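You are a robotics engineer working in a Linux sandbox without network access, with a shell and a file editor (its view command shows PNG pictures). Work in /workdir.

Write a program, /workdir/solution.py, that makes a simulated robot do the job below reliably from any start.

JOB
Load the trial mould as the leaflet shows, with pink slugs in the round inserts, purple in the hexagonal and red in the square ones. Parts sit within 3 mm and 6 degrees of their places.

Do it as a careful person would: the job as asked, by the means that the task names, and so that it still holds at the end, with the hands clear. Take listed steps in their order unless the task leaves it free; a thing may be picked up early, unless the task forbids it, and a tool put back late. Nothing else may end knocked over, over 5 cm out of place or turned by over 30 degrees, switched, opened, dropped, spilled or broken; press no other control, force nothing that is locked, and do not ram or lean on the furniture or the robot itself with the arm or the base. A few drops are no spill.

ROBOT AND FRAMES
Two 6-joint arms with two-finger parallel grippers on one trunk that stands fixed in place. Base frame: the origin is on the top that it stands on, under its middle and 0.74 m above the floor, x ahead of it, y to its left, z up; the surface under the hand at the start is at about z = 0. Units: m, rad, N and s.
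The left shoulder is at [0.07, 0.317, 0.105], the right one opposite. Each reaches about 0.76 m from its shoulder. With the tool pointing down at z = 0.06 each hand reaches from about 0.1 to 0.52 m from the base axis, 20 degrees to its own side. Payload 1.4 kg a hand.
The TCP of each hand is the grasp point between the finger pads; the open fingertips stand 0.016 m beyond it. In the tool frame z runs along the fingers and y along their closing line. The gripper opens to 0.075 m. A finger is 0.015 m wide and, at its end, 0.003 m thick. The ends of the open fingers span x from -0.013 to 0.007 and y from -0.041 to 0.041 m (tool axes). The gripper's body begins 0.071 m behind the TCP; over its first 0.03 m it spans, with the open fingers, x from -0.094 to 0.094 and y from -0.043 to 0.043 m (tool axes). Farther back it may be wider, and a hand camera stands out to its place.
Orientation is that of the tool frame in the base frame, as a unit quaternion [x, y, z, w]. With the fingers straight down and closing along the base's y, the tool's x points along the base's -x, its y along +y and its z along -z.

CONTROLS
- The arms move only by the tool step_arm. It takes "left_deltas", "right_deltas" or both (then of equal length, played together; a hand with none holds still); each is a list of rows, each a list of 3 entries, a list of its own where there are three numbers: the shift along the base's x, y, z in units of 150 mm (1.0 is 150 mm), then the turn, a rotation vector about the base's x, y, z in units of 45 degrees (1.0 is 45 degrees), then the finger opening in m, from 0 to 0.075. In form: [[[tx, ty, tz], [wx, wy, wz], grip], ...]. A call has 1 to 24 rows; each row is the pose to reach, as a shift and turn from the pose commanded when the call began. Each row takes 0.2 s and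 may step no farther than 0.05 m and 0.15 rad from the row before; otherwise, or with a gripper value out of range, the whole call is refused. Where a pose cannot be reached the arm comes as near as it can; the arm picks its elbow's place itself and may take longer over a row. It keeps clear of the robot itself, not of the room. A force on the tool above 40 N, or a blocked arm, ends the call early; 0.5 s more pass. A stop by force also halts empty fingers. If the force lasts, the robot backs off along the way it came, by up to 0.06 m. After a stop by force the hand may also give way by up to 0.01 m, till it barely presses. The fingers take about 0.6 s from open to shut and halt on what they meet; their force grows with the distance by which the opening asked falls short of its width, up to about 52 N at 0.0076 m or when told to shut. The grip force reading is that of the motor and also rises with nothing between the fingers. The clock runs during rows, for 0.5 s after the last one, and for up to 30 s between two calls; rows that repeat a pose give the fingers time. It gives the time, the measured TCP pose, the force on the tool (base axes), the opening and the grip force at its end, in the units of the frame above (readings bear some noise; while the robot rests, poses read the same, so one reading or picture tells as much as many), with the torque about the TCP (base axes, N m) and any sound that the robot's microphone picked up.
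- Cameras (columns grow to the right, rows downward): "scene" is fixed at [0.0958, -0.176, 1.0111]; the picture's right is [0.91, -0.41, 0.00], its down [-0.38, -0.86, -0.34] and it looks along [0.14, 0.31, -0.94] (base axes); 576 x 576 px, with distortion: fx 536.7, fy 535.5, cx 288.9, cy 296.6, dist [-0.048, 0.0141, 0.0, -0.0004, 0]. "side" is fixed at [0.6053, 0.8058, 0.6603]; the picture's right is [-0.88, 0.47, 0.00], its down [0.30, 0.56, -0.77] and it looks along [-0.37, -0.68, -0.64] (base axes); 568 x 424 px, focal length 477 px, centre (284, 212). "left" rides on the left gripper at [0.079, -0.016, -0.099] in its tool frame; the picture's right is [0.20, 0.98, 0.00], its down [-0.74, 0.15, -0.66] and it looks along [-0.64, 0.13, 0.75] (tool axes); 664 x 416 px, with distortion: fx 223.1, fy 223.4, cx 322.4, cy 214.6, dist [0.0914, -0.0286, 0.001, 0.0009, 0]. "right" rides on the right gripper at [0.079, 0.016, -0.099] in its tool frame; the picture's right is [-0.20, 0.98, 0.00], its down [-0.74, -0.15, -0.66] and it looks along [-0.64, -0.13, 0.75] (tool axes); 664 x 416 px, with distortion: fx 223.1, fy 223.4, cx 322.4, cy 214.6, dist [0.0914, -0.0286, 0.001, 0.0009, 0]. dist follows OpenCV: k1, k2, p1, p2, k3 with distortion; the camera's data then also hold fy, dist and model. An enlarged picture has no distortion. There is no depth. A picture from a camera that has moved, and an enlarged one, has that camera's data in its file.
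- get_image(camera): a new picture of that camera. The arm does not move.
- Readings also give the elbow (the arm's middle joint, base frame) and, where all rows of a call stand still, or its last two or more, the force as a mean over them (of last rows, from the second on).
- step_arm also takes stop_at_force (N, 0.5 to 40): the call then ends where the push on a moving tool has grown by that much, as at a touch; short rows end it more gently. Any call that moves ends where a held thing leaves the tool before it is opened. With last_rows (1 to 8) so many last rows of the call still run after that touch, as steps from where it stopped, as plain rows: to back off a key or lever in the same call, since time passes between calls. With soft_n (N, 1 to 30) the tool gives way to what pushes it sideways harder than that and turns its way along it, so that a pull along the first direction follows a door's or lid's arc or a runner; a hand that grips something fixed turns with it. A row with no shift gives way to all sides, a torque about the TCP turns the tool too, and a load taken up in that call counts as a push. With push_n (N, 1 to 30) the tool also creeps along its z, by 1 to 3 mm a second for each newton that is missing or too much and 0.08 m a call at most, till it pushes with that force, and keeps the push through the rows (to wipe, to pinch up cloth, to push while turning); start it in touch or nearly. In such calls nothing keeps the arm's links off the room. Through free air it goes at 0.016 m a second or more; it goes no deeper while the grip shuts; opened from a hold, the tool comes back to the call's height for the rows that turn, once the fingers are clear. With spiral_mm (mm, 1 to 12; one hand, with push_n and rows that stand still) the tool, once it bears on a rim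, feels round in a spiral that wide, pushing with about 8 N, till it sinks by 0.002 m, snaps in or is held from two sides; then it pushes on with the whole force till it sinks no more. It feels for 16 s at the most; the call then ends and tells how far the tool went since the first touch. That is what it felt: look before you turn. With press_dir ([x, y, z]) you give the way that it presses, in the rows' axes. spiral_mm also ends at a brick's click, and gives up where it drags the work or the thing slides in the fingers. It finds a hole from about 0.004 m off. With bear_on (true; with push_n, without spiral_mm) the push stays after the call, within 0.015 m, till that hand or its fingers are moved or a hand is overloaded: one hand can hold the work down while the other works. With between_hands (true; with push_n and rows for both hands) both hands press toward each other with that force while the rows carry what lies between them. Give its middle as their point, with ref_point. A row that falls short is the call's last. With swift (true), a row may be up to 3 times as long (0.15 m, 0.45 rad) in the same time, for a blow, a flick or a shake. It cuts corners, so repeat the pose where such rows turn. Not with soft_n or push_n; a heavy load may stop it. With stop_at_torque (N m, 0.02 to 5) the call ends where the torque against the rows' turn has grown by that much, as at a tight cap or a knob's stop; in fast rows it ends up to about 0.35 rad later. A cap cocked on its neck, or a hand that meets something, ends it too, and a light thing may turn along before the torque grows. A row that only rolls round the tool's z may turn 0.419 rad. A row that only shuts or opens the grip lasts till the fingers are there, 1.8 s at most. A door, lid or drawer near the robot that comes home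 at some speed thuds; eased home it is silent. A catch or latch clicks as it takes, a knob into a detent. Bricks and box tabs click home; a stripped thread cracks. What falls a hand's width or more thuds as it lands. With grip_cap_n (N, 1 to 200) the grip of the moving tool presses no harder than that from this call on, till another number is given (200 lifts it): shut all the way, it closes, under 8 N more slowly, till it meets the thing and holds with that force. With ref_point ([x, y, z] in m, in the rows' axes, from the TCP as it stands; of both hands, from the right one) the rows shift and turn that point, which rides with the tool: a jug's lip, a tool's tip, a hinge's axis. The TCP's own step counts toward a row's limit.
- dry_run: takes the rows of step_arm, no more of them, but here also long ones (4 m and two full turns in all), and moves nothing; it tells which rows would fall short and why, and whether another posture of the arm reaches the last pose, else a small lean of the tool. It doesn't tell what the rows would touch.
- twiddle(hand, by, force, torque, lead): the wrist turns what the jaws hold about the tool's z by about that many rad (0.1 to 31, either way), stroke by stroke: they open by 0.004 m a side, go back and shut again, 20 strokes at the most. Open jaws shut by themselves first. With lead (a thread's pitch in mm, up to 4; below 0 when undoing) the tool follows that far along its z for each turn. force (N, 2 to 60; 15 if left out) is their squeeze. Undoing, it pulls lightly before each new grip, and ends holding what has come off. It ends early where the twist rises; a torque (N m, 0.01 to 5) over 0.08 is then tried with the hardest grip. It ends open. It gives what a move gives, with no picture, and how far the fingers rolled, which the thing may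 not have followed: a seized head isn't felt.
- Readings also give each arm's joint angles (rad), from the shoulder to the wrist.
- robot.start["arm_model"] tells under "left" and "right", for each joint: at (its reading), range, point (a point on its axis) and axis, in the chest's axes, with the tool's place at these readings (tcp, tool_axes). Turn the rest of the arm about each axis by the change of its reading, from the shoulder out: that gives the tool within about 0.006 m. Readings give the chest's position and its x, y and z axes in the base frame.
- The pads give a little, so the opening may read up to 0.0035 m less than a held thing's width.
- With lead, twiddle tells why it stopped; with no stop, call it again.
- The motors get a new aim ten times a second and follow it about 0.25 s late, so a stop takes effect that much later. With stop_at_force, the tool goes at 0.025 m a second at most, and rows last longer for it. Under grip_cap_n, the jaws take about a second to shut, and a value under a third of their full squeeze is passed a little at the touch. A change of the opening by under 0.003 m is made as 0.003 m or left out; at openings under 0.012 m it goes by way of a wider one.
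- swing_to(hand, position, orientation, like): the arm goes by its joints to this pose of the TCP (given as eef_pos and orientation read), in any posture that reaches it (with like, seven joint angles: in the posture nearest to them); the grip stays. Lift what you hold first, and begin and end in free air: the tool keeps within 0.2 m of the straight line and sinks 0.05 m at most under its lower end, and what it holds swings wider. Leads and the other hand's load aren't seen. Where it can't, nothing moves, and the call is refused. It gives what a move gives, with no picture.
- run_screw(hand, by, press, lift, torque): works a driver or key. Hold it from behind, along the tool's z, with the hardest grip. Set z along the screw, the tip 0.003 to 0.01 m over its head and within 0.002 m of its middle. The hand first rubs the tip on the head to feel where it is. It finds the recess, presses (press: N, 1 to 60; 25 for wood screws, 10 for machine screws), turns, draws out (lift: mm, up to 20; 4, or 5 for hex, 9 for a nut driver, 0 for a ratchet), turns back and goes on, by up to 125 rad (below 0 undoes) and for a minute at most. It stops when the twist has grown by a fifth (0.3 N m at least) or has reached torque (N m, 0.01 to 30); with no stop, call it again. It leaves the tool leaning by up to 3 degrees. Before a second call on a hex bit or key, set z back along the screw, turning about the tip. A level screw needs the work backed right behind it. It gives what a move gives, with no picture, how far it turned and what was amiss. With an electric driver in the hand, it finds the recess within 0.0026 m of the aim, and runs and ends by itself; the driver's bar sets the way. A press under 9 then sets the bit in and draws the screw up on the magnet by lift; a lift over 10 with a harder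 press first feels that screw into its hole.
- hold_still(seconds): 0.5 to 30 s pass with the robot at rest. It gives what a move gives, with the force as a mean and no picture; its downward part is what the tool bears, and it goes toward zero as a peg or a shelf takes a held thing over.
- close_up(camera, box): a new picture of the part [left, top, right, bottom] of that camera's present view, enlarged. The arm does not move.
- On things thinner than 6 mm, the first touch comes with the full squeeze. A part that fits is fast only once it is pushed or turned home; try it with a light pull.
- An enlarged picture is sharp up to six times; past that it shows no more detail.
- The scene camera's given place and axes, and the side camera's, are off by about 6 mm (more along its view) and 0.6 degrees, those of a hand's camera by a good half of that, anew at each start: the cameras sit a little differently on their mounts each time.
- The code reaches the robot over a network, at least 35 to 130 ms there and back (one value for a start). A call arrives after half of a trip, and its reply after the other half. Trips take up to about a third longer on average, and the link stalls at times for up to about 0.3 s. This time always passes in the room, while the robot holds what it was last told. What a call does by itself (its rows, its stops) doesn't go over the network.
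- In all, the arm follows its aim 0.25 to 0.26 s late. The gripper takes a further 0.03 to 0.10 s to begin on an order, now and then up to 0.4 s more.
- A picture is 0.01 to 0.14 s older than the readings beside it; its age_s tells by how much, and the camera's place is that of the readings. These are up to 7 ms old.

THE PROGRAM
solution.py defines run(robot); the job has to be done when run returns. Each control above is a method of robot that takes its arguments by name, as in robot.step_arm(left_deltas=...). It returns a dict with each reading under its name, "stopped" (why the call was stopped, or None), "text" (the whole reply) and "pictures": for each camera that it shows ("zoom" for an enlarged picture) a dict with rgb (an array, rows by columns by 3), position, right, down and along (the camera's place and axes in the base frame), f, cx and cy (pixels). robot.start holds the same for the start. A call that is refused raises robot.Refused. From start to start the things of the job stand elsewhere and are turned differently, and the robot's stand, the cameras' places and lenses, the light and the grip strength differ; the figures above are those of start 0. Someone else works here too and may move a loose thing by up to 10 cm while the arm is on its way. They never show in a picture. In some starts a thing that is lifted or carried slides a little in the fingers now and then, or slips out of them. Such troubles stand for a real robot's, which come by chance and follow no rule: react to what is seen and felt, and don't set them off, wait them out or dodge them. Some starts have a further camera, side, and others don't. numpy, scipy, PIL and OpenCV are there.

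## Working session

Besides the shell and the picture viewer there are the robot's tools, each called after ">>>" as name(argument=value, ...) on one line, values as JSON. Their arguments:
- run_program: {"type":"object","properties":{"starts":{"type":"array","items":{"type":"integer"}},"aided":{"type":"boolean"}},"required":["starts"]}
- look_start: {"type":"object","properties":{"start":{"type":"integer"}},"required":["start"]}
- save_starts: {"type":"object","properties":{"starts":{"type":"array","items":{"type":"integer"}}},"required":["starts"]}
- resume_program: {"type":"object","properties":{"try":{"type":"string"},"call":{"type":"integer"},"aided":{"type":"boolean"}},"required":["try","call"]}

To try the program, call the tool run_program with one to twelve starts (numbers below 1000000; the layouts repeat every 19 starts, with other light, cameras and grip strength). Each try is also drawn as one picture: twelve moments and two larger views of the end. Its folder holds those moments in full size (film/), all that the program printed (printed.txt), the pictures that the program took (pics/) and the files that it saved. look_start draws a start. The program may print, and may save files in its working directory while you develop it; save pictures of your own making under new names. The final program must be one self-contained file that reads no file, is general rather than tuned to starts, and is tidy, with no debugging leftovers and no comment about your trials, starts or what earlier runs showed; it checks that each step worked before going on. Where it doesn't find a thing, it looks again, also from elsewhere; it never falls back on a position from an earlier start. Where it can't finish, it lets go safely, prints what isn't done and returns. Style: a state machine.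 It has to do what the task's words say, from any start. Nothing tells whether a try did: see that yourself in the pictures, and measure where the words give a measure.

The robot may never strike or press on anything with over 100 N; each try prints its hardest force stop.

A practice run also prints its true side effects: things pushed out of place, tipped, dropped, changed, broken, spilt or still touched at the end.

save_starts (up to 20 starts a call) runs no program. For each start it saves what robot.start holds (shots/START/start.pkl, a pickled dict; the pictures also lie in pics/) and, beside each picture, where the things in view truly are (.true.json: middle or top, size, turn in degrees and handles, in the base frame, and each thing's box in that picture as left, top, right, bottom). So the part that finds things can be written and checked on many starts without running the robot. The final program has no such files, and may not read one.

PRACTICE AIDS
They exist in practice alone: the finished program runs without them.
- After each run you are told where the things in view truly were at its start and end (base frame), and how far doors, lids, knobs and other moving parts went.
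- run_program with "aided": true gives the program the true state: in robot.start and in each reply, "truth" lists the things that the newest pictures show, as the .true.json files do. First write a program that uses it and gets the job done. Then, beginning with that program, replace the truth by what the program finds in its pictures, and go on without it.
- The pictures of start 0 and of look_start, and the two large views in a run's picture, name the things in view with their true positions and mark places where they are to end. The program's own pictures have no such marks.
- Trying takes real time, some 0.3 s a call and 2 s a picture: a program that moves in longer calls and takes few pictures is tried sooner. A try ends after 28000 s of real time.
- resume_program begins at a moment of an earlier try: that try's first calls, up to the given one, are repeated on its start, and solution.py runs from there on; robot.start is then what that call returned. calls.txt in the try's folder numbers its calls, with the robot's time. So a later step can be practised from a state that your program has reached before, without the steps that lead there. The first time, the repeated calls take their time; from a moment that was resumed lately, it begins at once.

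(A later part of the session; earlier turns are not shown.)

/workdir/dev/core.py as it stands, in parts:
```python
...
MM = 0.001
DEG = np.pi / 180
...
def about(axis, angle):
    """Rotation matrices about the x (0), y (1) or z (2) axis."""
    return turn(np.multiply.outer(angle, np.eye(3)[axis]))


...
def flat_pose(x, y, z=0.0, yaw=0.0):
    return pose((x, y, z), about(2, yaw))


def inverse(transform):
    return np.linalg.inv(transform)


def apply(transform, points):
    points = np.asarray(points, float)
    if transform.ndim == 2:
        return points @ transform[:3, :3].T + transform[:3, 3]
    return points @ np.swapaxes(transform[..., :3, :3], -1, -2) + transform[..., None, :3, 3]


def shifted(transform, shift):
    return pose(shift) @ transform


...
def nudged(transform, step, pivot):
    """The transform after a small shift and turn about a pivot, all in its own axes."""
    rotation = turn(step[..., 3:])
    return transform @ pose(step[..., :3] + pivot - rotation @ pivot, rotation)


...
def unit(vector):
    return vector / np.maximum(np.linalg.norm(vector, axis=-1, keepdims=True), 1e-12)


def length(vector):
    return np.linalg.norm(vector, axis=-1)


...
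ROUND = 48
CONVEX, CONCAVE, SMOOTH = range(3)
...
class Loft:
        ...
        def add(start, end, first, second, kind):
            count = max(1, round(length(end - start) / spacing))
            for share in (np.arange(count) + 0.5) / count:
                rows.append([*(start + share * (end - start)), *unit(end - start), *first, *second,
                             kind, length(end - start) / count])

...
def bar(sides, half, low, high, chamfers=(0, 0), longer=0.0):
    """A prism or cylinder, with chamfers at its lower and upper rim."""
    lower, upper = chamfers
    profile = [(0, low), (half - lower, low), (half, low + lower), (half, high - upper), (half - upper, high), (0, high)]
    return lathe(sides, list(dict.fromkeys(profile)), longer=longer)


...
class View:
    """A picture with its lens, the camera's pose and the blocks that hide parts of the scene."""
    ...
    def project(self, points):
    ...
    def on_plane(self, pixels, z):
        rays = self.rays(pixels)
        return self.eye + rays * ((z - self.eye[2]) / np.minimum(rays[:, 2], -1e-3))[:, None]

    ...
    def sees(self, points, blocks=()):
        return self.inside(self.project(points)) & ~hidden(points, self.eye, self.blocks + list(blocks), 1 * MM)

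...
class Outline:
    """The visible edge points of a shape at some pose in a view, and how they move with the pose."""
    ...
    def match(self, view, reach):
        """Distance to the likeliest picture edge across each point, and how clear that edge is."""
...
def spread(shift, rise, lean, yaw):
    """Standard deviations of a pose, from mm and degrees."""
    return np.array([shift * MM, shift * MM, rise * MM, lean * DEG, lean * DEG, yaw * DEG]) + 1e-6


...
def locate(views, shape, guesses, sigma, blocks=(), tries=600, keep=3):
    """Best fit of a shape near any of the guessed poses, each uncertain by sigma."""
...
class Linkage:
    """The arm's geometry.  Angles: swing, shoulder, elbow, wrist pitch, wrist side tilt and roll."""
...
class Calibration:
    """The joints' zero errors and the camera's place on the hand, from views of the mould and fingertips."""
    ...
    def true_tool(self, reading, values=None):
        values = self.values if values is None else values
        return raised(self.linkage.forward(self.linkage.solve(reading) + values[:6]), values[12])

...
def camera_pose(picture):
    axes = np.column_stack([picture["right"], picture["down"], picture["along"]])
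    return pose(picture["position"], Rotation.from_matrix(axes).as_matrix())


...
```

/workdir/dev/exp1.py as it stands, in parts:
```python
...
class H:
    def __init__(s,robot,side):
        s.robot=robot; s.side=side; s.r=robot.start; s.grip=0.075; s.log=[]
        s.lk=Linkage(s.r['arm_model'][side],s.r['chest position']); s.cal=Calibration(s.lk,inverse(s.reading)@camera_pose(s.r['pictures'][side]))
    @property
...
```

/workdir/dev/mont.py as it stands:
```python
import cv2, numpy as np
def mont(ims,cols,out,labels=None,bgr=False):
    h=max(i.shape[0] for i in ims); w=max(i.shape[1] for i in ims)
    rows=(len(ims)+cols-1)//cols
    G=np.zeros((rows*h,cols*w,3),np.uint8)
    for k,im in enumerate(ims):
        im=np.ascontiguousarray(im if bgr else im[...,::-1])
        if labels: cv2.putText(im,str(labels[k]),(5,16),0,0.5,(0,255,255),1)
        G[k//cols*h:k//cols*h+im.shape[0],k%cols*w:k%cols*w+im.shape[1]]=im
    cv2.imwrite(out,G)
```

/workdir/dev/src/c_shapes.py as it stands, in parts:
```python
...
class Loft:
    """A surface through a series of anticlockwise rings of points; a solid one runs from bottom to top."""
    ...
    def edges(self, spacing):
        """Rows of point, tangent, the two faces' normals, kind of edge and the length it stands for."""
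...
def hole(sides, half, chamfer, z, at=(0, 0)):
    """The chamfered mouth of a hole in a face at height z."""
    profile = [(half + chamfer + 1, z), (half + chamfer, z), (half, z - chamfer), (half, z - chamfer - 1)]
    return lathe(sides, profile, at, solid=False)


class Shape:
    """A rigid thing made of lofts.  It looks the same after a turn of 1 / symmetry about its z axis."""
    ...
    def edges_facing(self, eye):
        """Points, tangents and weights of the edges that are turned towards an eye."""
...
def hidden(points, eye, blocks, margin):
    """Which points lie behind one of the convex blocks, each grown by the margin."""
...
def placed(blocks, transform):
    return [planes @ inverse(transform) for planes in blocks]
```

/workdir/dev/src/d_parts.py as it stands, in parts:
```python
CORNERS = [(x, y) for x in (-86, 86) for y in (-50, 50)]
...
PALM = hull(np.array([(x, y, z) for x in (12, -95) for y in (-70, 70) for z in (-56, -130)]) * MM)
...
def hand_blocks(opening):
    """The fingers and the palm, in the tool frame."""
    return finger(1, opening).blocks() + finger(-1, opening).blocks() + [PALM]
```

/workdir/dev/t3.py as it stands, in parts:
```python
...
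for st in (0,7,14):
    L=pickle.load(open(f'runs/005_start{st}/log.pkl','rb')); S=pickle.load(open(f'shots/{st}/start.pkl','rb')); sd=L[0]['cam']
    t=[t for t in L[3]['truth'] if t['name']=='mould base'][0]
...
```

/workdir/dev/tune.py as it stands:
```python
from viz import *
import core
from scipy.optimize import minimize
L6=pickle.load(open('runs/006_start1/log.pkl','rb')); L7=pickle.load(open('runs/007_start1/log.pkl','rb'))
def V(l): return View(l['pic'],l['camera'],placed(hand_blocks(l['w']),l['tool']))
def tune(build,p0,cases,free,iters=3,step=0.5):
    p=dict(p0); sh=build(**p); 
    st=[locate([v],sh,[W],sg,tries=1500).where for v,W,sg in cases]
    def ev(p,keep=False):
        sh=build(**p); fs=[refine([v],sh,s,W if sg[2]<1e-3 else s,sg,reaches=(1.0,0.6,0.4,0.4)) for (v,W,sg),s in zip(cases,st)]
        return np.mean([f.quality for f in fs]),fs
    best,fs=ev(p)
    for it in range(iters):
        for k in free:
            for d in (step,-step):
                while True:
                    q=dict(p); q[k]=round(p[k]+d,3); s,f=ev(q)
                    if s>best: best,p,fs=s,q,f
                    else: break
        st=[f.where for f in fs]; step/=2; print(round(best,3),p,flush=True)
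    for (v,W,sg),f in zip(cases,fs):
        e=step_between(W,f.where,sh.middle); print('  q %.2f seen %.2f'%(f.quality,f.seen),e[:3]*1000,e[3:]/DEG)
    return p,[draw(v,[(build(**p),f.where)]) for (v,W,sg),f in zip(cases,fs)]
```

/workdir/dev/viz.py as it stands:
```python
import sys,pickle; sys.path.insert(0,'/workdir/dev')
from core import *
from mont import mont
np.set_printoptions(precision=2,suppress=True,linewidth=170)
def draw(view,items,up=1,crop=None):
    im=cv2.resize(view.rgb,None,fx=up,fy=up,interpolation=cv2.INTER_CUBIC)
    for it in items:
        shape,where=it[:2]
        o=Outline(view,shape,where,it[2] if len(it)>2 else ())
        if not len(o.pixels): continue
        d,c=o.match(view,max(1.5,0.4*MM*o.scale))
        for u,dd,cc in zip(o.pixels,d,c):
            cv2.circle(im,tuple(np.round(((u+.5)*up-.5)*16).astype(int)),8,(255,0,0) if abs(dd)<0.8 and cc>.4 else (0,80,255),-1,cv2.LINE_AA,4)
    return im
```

View /workdir/pics/a.png

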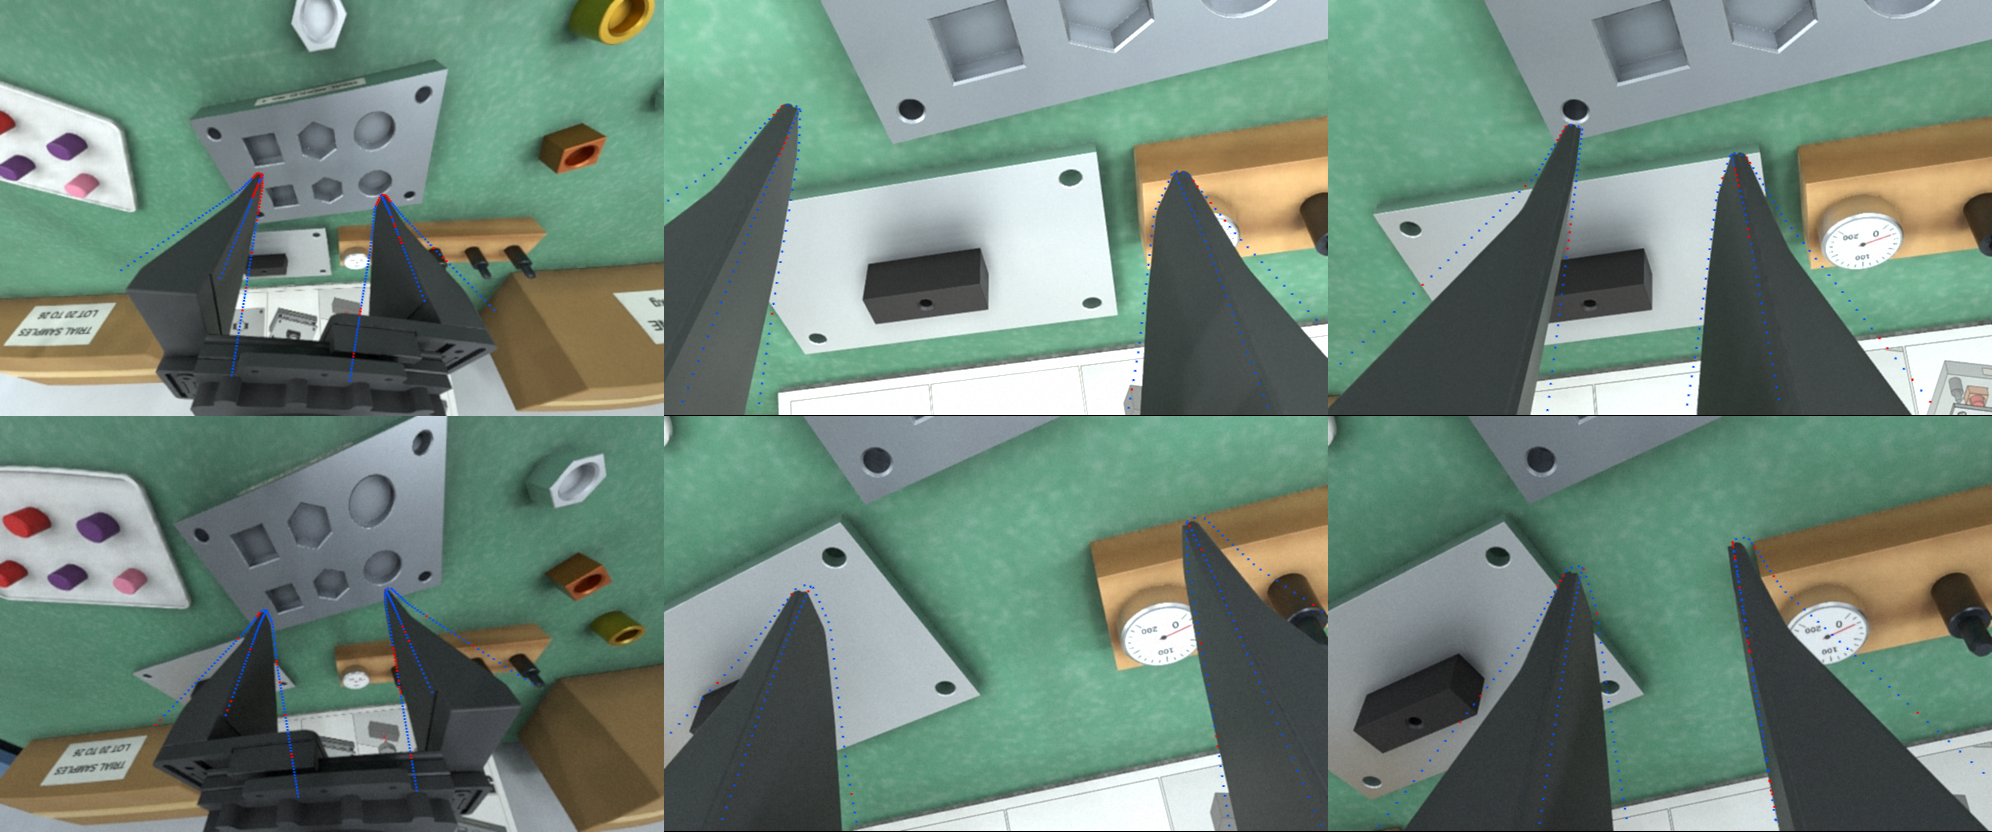

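```bash
cd /workdir; cat > dev/l1.py <<'E'
from viz import *
from scipy.optimize import least_squares
data=pickle.load(open('dev/fing.pkl','rb')); data=[d for d in data if d[5]>0.02]
def fingers(P,w):
    lofts=[]
    for side in (1,-1):
        rings=[[(x, side*(y+w/MM/2), z) for x,y in ((front,inner),(front,thick),(back,thick*0.5),(back,inner))][::side] for z,front,back,thick,inner in P[::-1]]
        lofts.append(Loft(np.array([*rings,np.tile(np.mean(rings[-1],0),(4,1))])*MM))
    s=Shape(lofts); s.edges[:,12]=np.where(s.edges[:,12]==CONVEX,SMOOTH,s.edges[:,12]); s.middle=np.zeros(3); return s
P0=np.array([(16,6,-5,2.5,0),(6,7,-13,4,0),(-8,8,-28,5.5,0),(-22,8,-45,11,0),(-55,9,-92,24,0)],float)
views=[View(d[2],d[3],[PALM]) for d in data]; sts=sorted({d[0] for d in data})
def corners(P,w):
    return np.array([[[(x,side*(y+w/MM/2),z) for x,y in ((front,inner),(front,thick),(back,thick*.5),(back,inner))] for z,front,back,thick,inner in P] for side in (1,-1)])*MM
P=P0.copy(); T=np.zeros((3,6))
for reach in (3,2,2,1.5,1,1,.7,.7,.5):
    obs=[]
    for d,v in zip(data,views):
        k=sts.index(d[0]); W=nudged(np.eye(4),T[k],np.zeros(3)); sh=fingers(P,d[5])
        eye=apply(inverse(W),v.eye); pts,tan,wt=sh.edges_facing(eye); keep=~hidden(pts+2*MM*unit(eye-pts),eye,sh.blocks,-.1*MM); keep[keep]=v.sees(apply(W,pts[keep])); pts=pts[keep]
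        o=Outline(v,sh,W); dist,cl=o.match(v,max(1.5,reach*MM*o.scale))
        C=corners(P,d[5]); segs=[(s,a,j,a+1,j) for s in (0,1) for a in range(len(P)-1) for j in range(4)]+[(s,0,j,0,(j+1)%4) for s in (0,1) for j in range(4)]
        segs=np.array(segs); A=C[segs[:,0],segs[:,1],segs[:,2]]; B=C[segs[:,0],segs[:,3],segs[:,4]]
        t=np.clip(((pts[:,None]-A)*(B-A)).sum(2)/((B-A)**2).sum(1),0,1); e=length(pts[:,None]-A-t[...,None]*(B-A)); j=e.argmin(1); ok=e.min(1)<1e-5
        obs.append((d,v,k,segs[j][ok],t[np.arange(len(j)),j][ok],(o.pixels+dist[:,None]*o.across)[ok],o.across[ok],cl[ok],o.scale))
    def res(x):
        Q=x[:25].reshape(5,5); TT=x[25:].reshape(3,6); R=[]
        for d,v,k,sg,t,px,ac,cl,sc in obs:
            C=corners(Q,d[5]); p=C[sg[:,0],sg[:,1],sg[:,2]]*(1-t[:,None])+C[sg[:,0],sg[:,3],sg[:,4]]*t[:,None]
            R.append(((v.project(apply(nudged(np.eye(4),TT[k],np.zeros(3)),p))-px)*ac).sum(1)/sc/MM/(0.3*reach)*cl)
        sig=np.tile([3,1.,2,3,1.],(5,1)); sig[0,:3]=.1,.3,.5; sig[-1,0]=.01
        return np.concatenate(R+[3*((Q-P0)/sig).ravel(),3*(TT/spread(1,1,.1,.1)).ravel()])
    r=least_squares(res,np.r_[P.ravel(),T.ravel()],loss='cauchy',x_scale=np.r_[np.ones(25),np.ones(18)*1e-3]); P=r.x[:25].reshape(5,5); T=r.x[25:].reshape(3,6)
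print(P); print(T/spread(1,1,1,1)); out=[]
for i,(d,v) in enumerate(zip(data,views)):
    v0=View(d[2],d[4],[PALM]); f=locate([v0],fingers(P,d[5]),[np.eye(4)],spread(3.5,3.5,.35,.35),tries=1500)
    print(d[0],d[1],'q %.2f'%f.quality,(inverse(d[4])@inverse(f.where)@d[4])[:3,3]*1000,(inverse(d[4])@d[3])[:3,3]*1000)
    if i in (0,2,4,5,7,14): out.append(draw(v0,[(fingers(P,d[5]),f.where)]))
mont(out,3,'pics/a.png')
E
time python3 dev/l1.py
```

```text
[[ 16.     6.    -4.89   2.76   0.09]
 [  2.65   5.68 -17.2    5.33   0.07]
 [-10.86   5.7  -29.55   7.69   0.88]
 [-24.27   5.6  -41.17  13.32   1.69]
 [-55.     5.25 -92.    26.37   1.11]]
[[ 0.82 -0.17 -1.04 -0.08  0.   -0.21]
 [-0.33 -1.12 -1.08 -0.12 -0.02 -0.18]
 [ 0.1  -1.45  0.6  -0.21  0.06 -0.42]]
0 m q 0.94 [-0.12 -0.48 -0.7 ] [-0.44 -0.53 -2.17]
0 m q 0.94 [-0.19 -0.44 -0.65] [-0.44 -0.53 -2.17]
0 fz0.075 q 0.98 [-0.27 -0.57 -1.03] [-0.44 -0.53 -2.17]
0 fz0.05 q 0.96 [-0.26 -0.66 -0.75] [-0.44 -0.53 -2.17]
0 fz0.03 q 0.88 [ 0.02 -0.85 -0.71] [-0.44 -0.53 -2.17]
7 m q 0.92 [-0.13 -0.5  -2.3 ] [-0.97  0.59 -2.97]
7 m q 0.92 [-0.18 -0.45 -2.32] [-0.97  0.59 -2.97]
7 fz0.075 q 0.94 [ 0.47 -0.32 -2.76] [-0.97  0.59 -2.97]
7 fz0.05 q 0.95 [ 0.83 -0.62 -2.51] [-0.97  0.59 -2.97]
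7 fz0.03 q 0.88 [ 0.54 -0.81 -2.63] [-0.97  0.59 -2.97]
14 m q 0.91 [1.63 4.32 1.41] [0.09 4.53 1.75]
14 m q 0.92 [1.58 4.27 1.39] [0.09 4.53 1.75]
14 fz0.075 q 0.97 [2.22 4.45 0.92] [0.09 4.53 1.75]
14 fz0.05 q 0.97 [2.49 4.49 0.88] [0.09 4.53 1.75]
14 fz0.03 q 0.88 [2.28 4.37 0.75] [0.09 4.53 1.75]
real	0m13.108s
user	0m23.309s
sys	0m0.163s
```

View /workdir/pics/a.png

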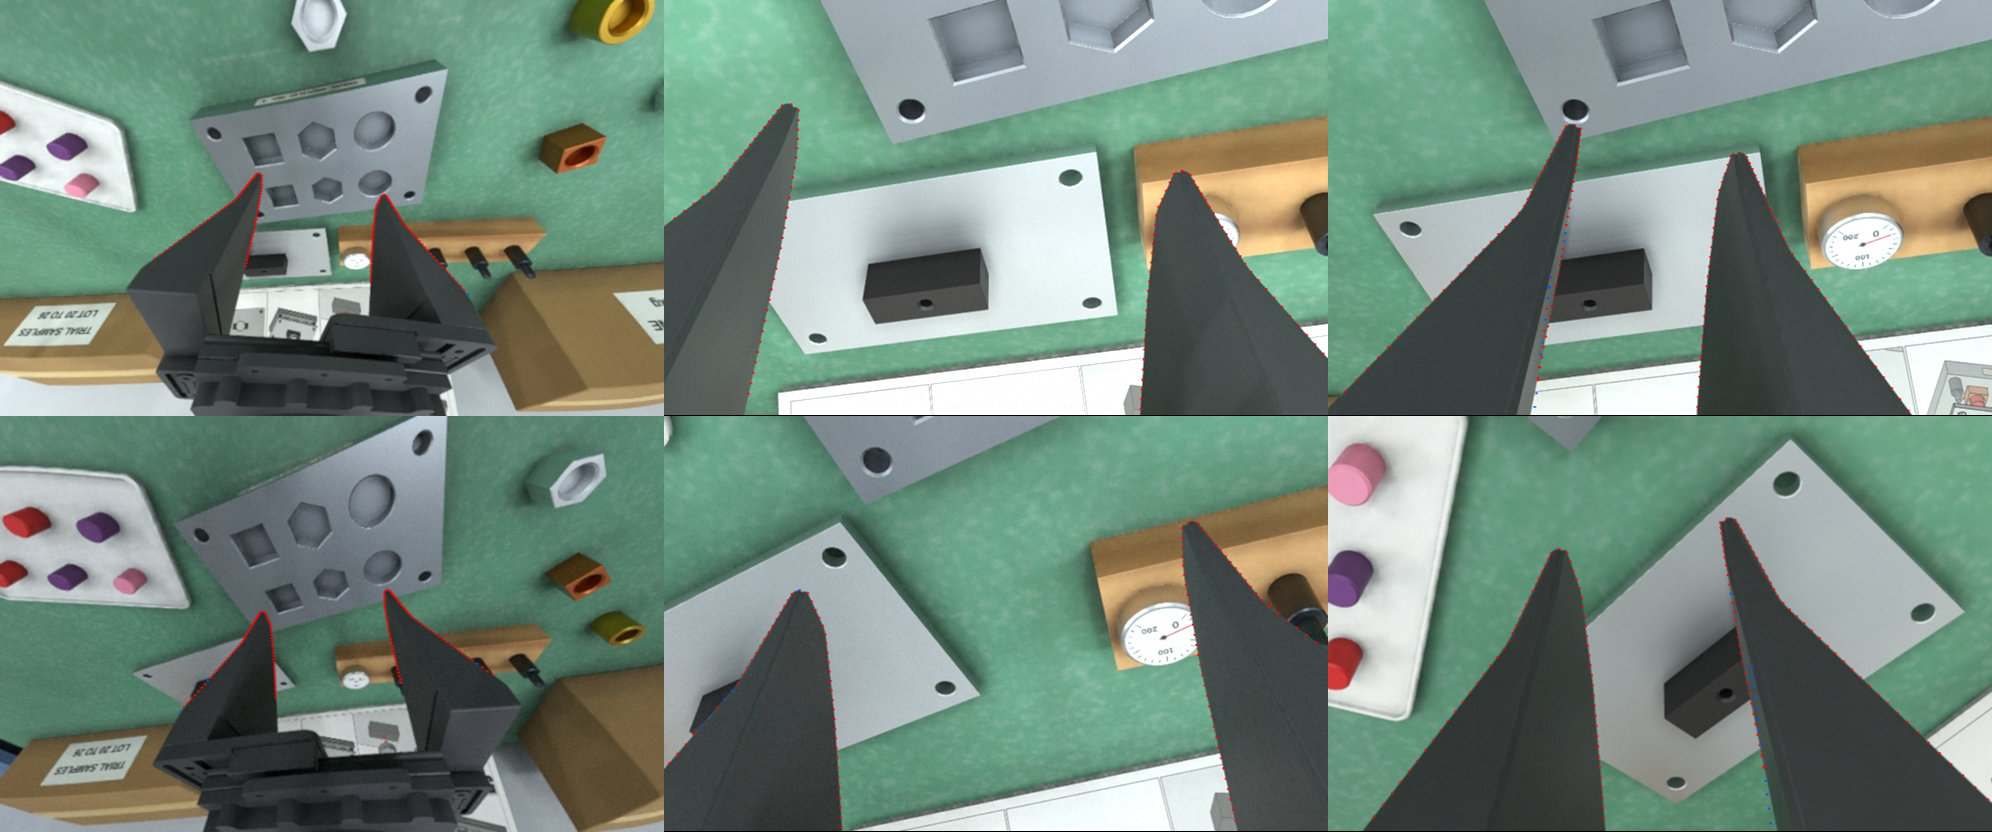

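```bash
cd /workdir; cat > dev/l1.py <<'E'
from tune import *
data=pickle.load(open('dev/fing.pkl','rb'))
def lid(t=6,hh=24,hl=32,hw=11,rh=5.6,ch=0.6,rd=3.5,cd=1.5):
    return Shape([bar(4, 64, 6-t, 6, longer=36), bar(4, hw, 6, 6+hh, longer=hl-hw), hole(ROUND, rd, cd, 6+hh)]+ [hole(ROUND, rh, ch, 6, at) for at in CORNERS], symmetry=2, spacing=2 * MM)
cases=[]
def guess(v,c,a): 
    p=v.on_plane(np.array([c,a],float),0.006); d=p[1]-p[0]; 
    return p,d
def from_holes(v,a,b,A,B):
    p=v.on_plane(np.array([a,b],float),0.006); d=p[1]-p[0]; D=np.subtract(B,A); yaw=np.arctan2(d[1],d[0])-np.arctan2(D[1],D[0])
    print(length(d),length(D))
    return shifted(flat_pose(0,0,0,yaw),p.mean(0)*[1,1,0]-about(2,yaw)@np.r_[np.add(A,B)/2*MM,0])
v=V(L7[34]); cases.append((v,from_holes(v,(367,86),(441,153),(86,-50),(86,50)),spread(4,3,1,1)))
for i,a,b,A,B in ((2,(406,177),(153,338),(86,-50),(-86,50)),(9,(170,141),(281,272),(86,-50),(86,50)),(18,(458,67),(348,366),(86,-50),(-86,50))):
    d=data[i]; st=d[0]; L=pickle.load(open(f'runs/005_start{st}/log.pkl','rb')); l=[l for l in L if l['tag']==d[1]][0]
    off={0:[0,.09,-.15,-4.48,.44,-.57],7:[0,-.28,.31,-2,.56,1.12],14:[0,-.04,-.23,1.07,.17,-7.4]}[st]
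    S=pickle.load(open(f'shots/{st}/start.pkl','rb')); lk=Linkage(S['arm_model'][l['cam']],S['chest position']); cal=Calibration(lk,d[4]); cal.values[:6]=np.array(off)*DEG
    tool=cal.true_tool(camera_pose(d[2])@inverse(d[4])); v=View(d[2],tool@d[3],placed(hand_blocks(d[5]),tool))
    cases.append((v,from_holes(v,a,b,A,B),spread(5,4,1.5,1.5)))
p,out=tune(lid,dict(t=6,hh=24,hl=32,hw=11,rh=5.6,ch=0.6,rd=3.5,cd=1.5),cases,['hh','hl','hw','t','rh','ch','rd','cd'],step=0.8)
def rack(l=125,w=25,h=28): return Shape([bar(4,w,28-h,28,longer=l-w)],2)
l=L7[33]; P=l['pins']; ax=unit(P[3][:3,3]-P[0][:3,3]); c=(P[0][:3,3]+P[3][:3,3])/2-0.028*ax; W=flat_pose(c[0],c[1],0,np.arctan2(ax[1],ax[0]))
p,ims=tune(rack,dict(l=125,w=25,h=28),[(V(L7[i]),W,spread(5,1,.5,.5)) for i in (32,33)],['l','w'],step=2); out+=ims
print(apply(inverse(W),np.array([q[:3,3] for q in P]))*1000)
mont(out,3,'pics/a.png')
E
time python3 dev/l1.py
```

```text
0.10272236896373758 100.0
0.19820839017064348 198.9572818471342
0.09968273772245127 100.0
0.19957146118931973 198.9572818471342
0.187 {'t': 6, 'hh': 23.2, 'hl': 31.2, 'hw': 11, 'rh': 5.6, 'ch': 0.6, 'rd': 1.1, 'cd': 2.3}
0.189 {'t': 6.8, 'hh': 23.2, 'hl': 31.2, 'hw': 11.4, 'rh': 5.6, 'ch': 0.6, 'rd': 1.9, 'cd': 2.3}
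0.19 {'t': 6.4, 'hh': 23.2, 'hl': 31.2, 'hw': 11.4, 'rh': 5.6, 'ch': 0.6, 'rd': 1.9, 'cd': 2.3}
  q 0.20 seen 0.45 [ 0.68 -0.17  3.14] [-0.03  0.29 -0.37]
  q 0.14 seen 0.78 [-0.94 -0.7   2.06] [ 1.17 -1.89 -0.44]
  q 0.27 seen 0.67 [-0.57  1.35  5.27] [-0.81  2.25 -1.64]
  q 0.16 seen 0.55 [ 0.17 -0.33  1.43] [ 2.59 -1.29 -0.22]
0.665 {'l': 125, 'w': 25, 'h': 28}
0.675 {'l': 124.0, 'w': 24.0, 'h': 28}
0.7 {'l': 125.0, 'w': 23.0, 'h': 28}
  q 0.72 seen 0.90 [-0.46  4.07  0.41] [-0.55 -0.48 -0.1 ]
  q 0.68 seen 0.75 [0.19 4.18 0.84] [-0.36 -0.27 -0.19]
[[-43.67  -0.    12.  ]
 [  4.42   0.36  12.  ]
 [ 52.58  -0.29  12.  ]
 [ 99.67  -0.    12.  ]]
real	0m8.950s
user	0m9.683s
sys	0m0.361s
```

View /workdir/pics/a.png

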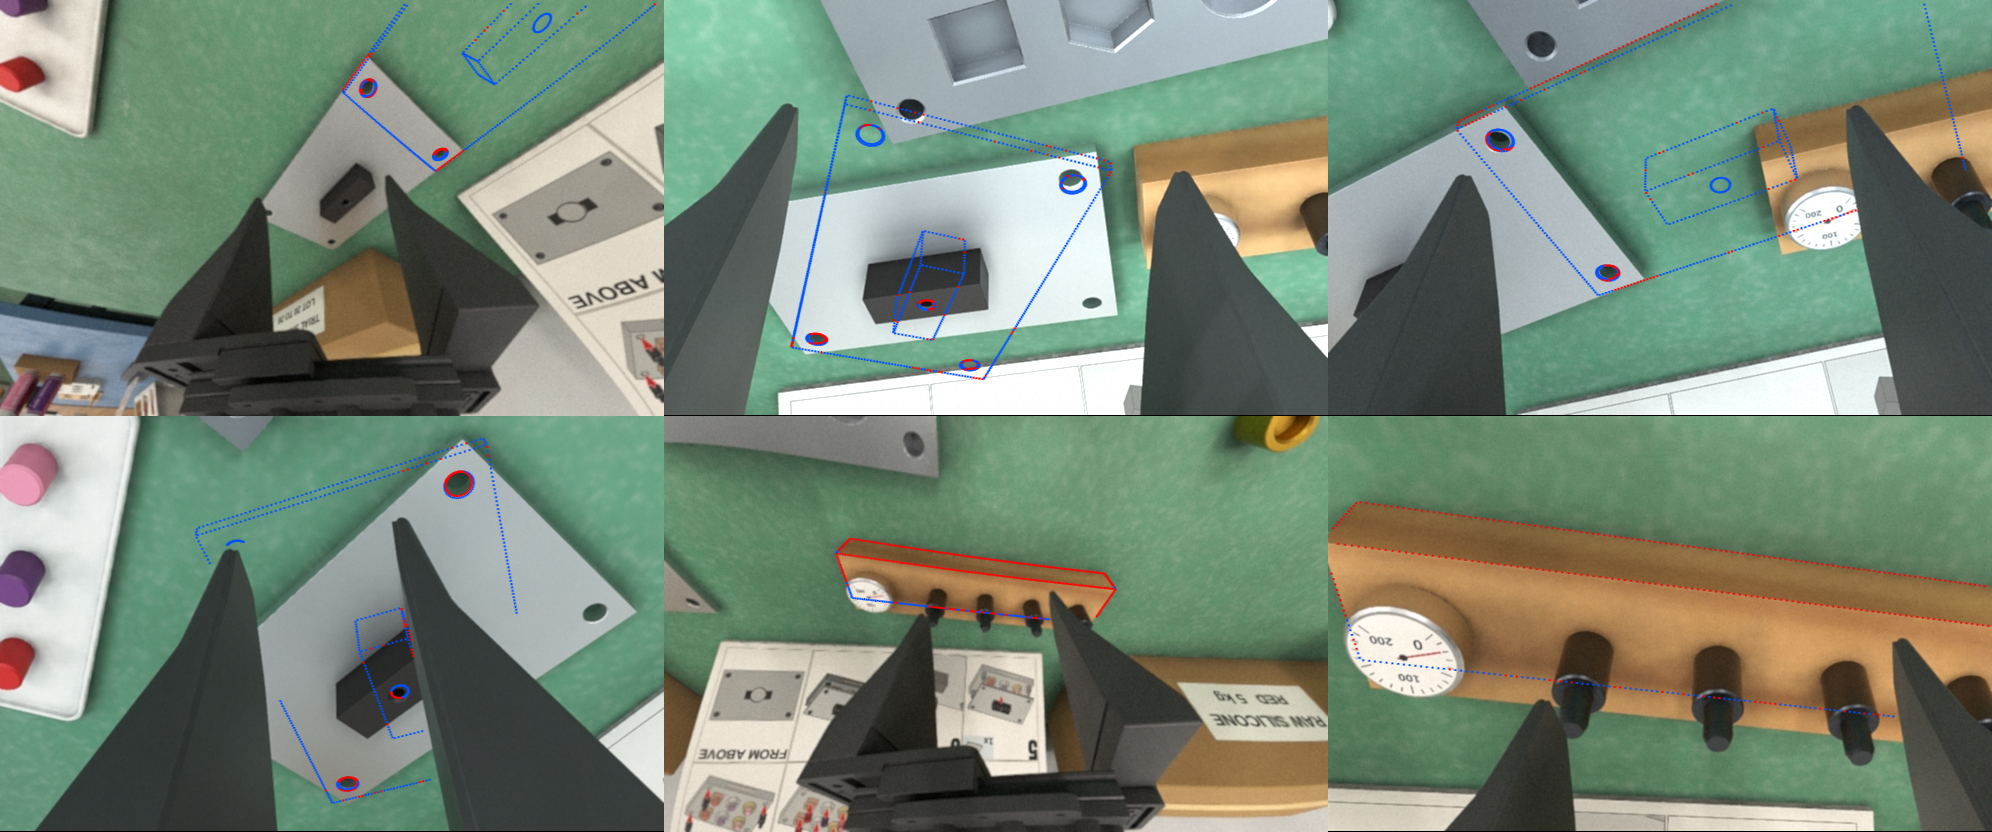

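```bash
cd /workdir; sed -i 's/p=v.on_plane(np.array(\[a,b\],float),0.006); d=p\[1\]-p\[0\]; D=/A,B=np.multiply(A,[1,-1]),np.multiply(B,[1,-1]); p=v.on_plane(np.array([a,b],float),0.006); d=p[1]-p[0]; D=/; s/dict(l=125,w=25,h=28)/dict(l=125,w=29,h=28)/' dev/l1.py; python3 dev/l1.py
```

```text
0.10272236896373758 100.0
0.19820839017064348 198.9572818471342
0.09968273772245127 100.0
0.19957146118931973 198.9572818471342
0.734 {'t': 6.8, 'hh': 25.6, 'hl': 31.2, 'hw': 11, 'rh': 4.8, 'ch': -0.2, 'rd': 2.7, 'cd': 1.5}
0.743 {'t': 6.8, 'hh': 25.6, 'hl': 31.2, 'hw': 10.6, 'rh': 6.0, 'ch': -0.2, 'rd': 2.7, 'cd': 1.5}
0.751 {'t': 7.0, 'hh': 25.6, 'hl': 31.6, 'hw': 10.6, 'rh': 6.0, 'ch': -0.2, 'rd': 2.5, 'cd': 1.7}
  q 0.71 seen 0.79 [-0.03  1.37  4.77] [ 0.82  0.5  -0.2 ]
  q 0.79 seen 0.74 [-0.13 -0.5   0.12] [ 0.21 -0.02  0.08]
  q 0.82 seen 0.37 [0.33 0.37 0.4 ] [ 0.22 -0.18  0.03]
  q 0.69 seen 0.57 [-0.9  -0.    0.44] [-0.55 -0.31  0.09]
0.779 {'l': 123, 'w': 29, 'h': 28}
0.812 {'l': 124.0, 'w': 30.0, 'h': 28}
0.816 {'l': 125.0, 'w': 30.0, 'h': 28}
  q 0.81 seen 0.88 [-0.39 -2.92  0.5 ] [-0.54 -0.41 -0.13]
  q 0.82 seen 0.73 [-0.67 -3.46 -0.35] [-0.15 -0.42 -0.11]
[[-43.67  -0.    12.  ]
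 [  4.42   0.36  12.  ]
 [ 52.58  -0.29  12.  ]
 [ 99.67  -0.    12.  ]]
```

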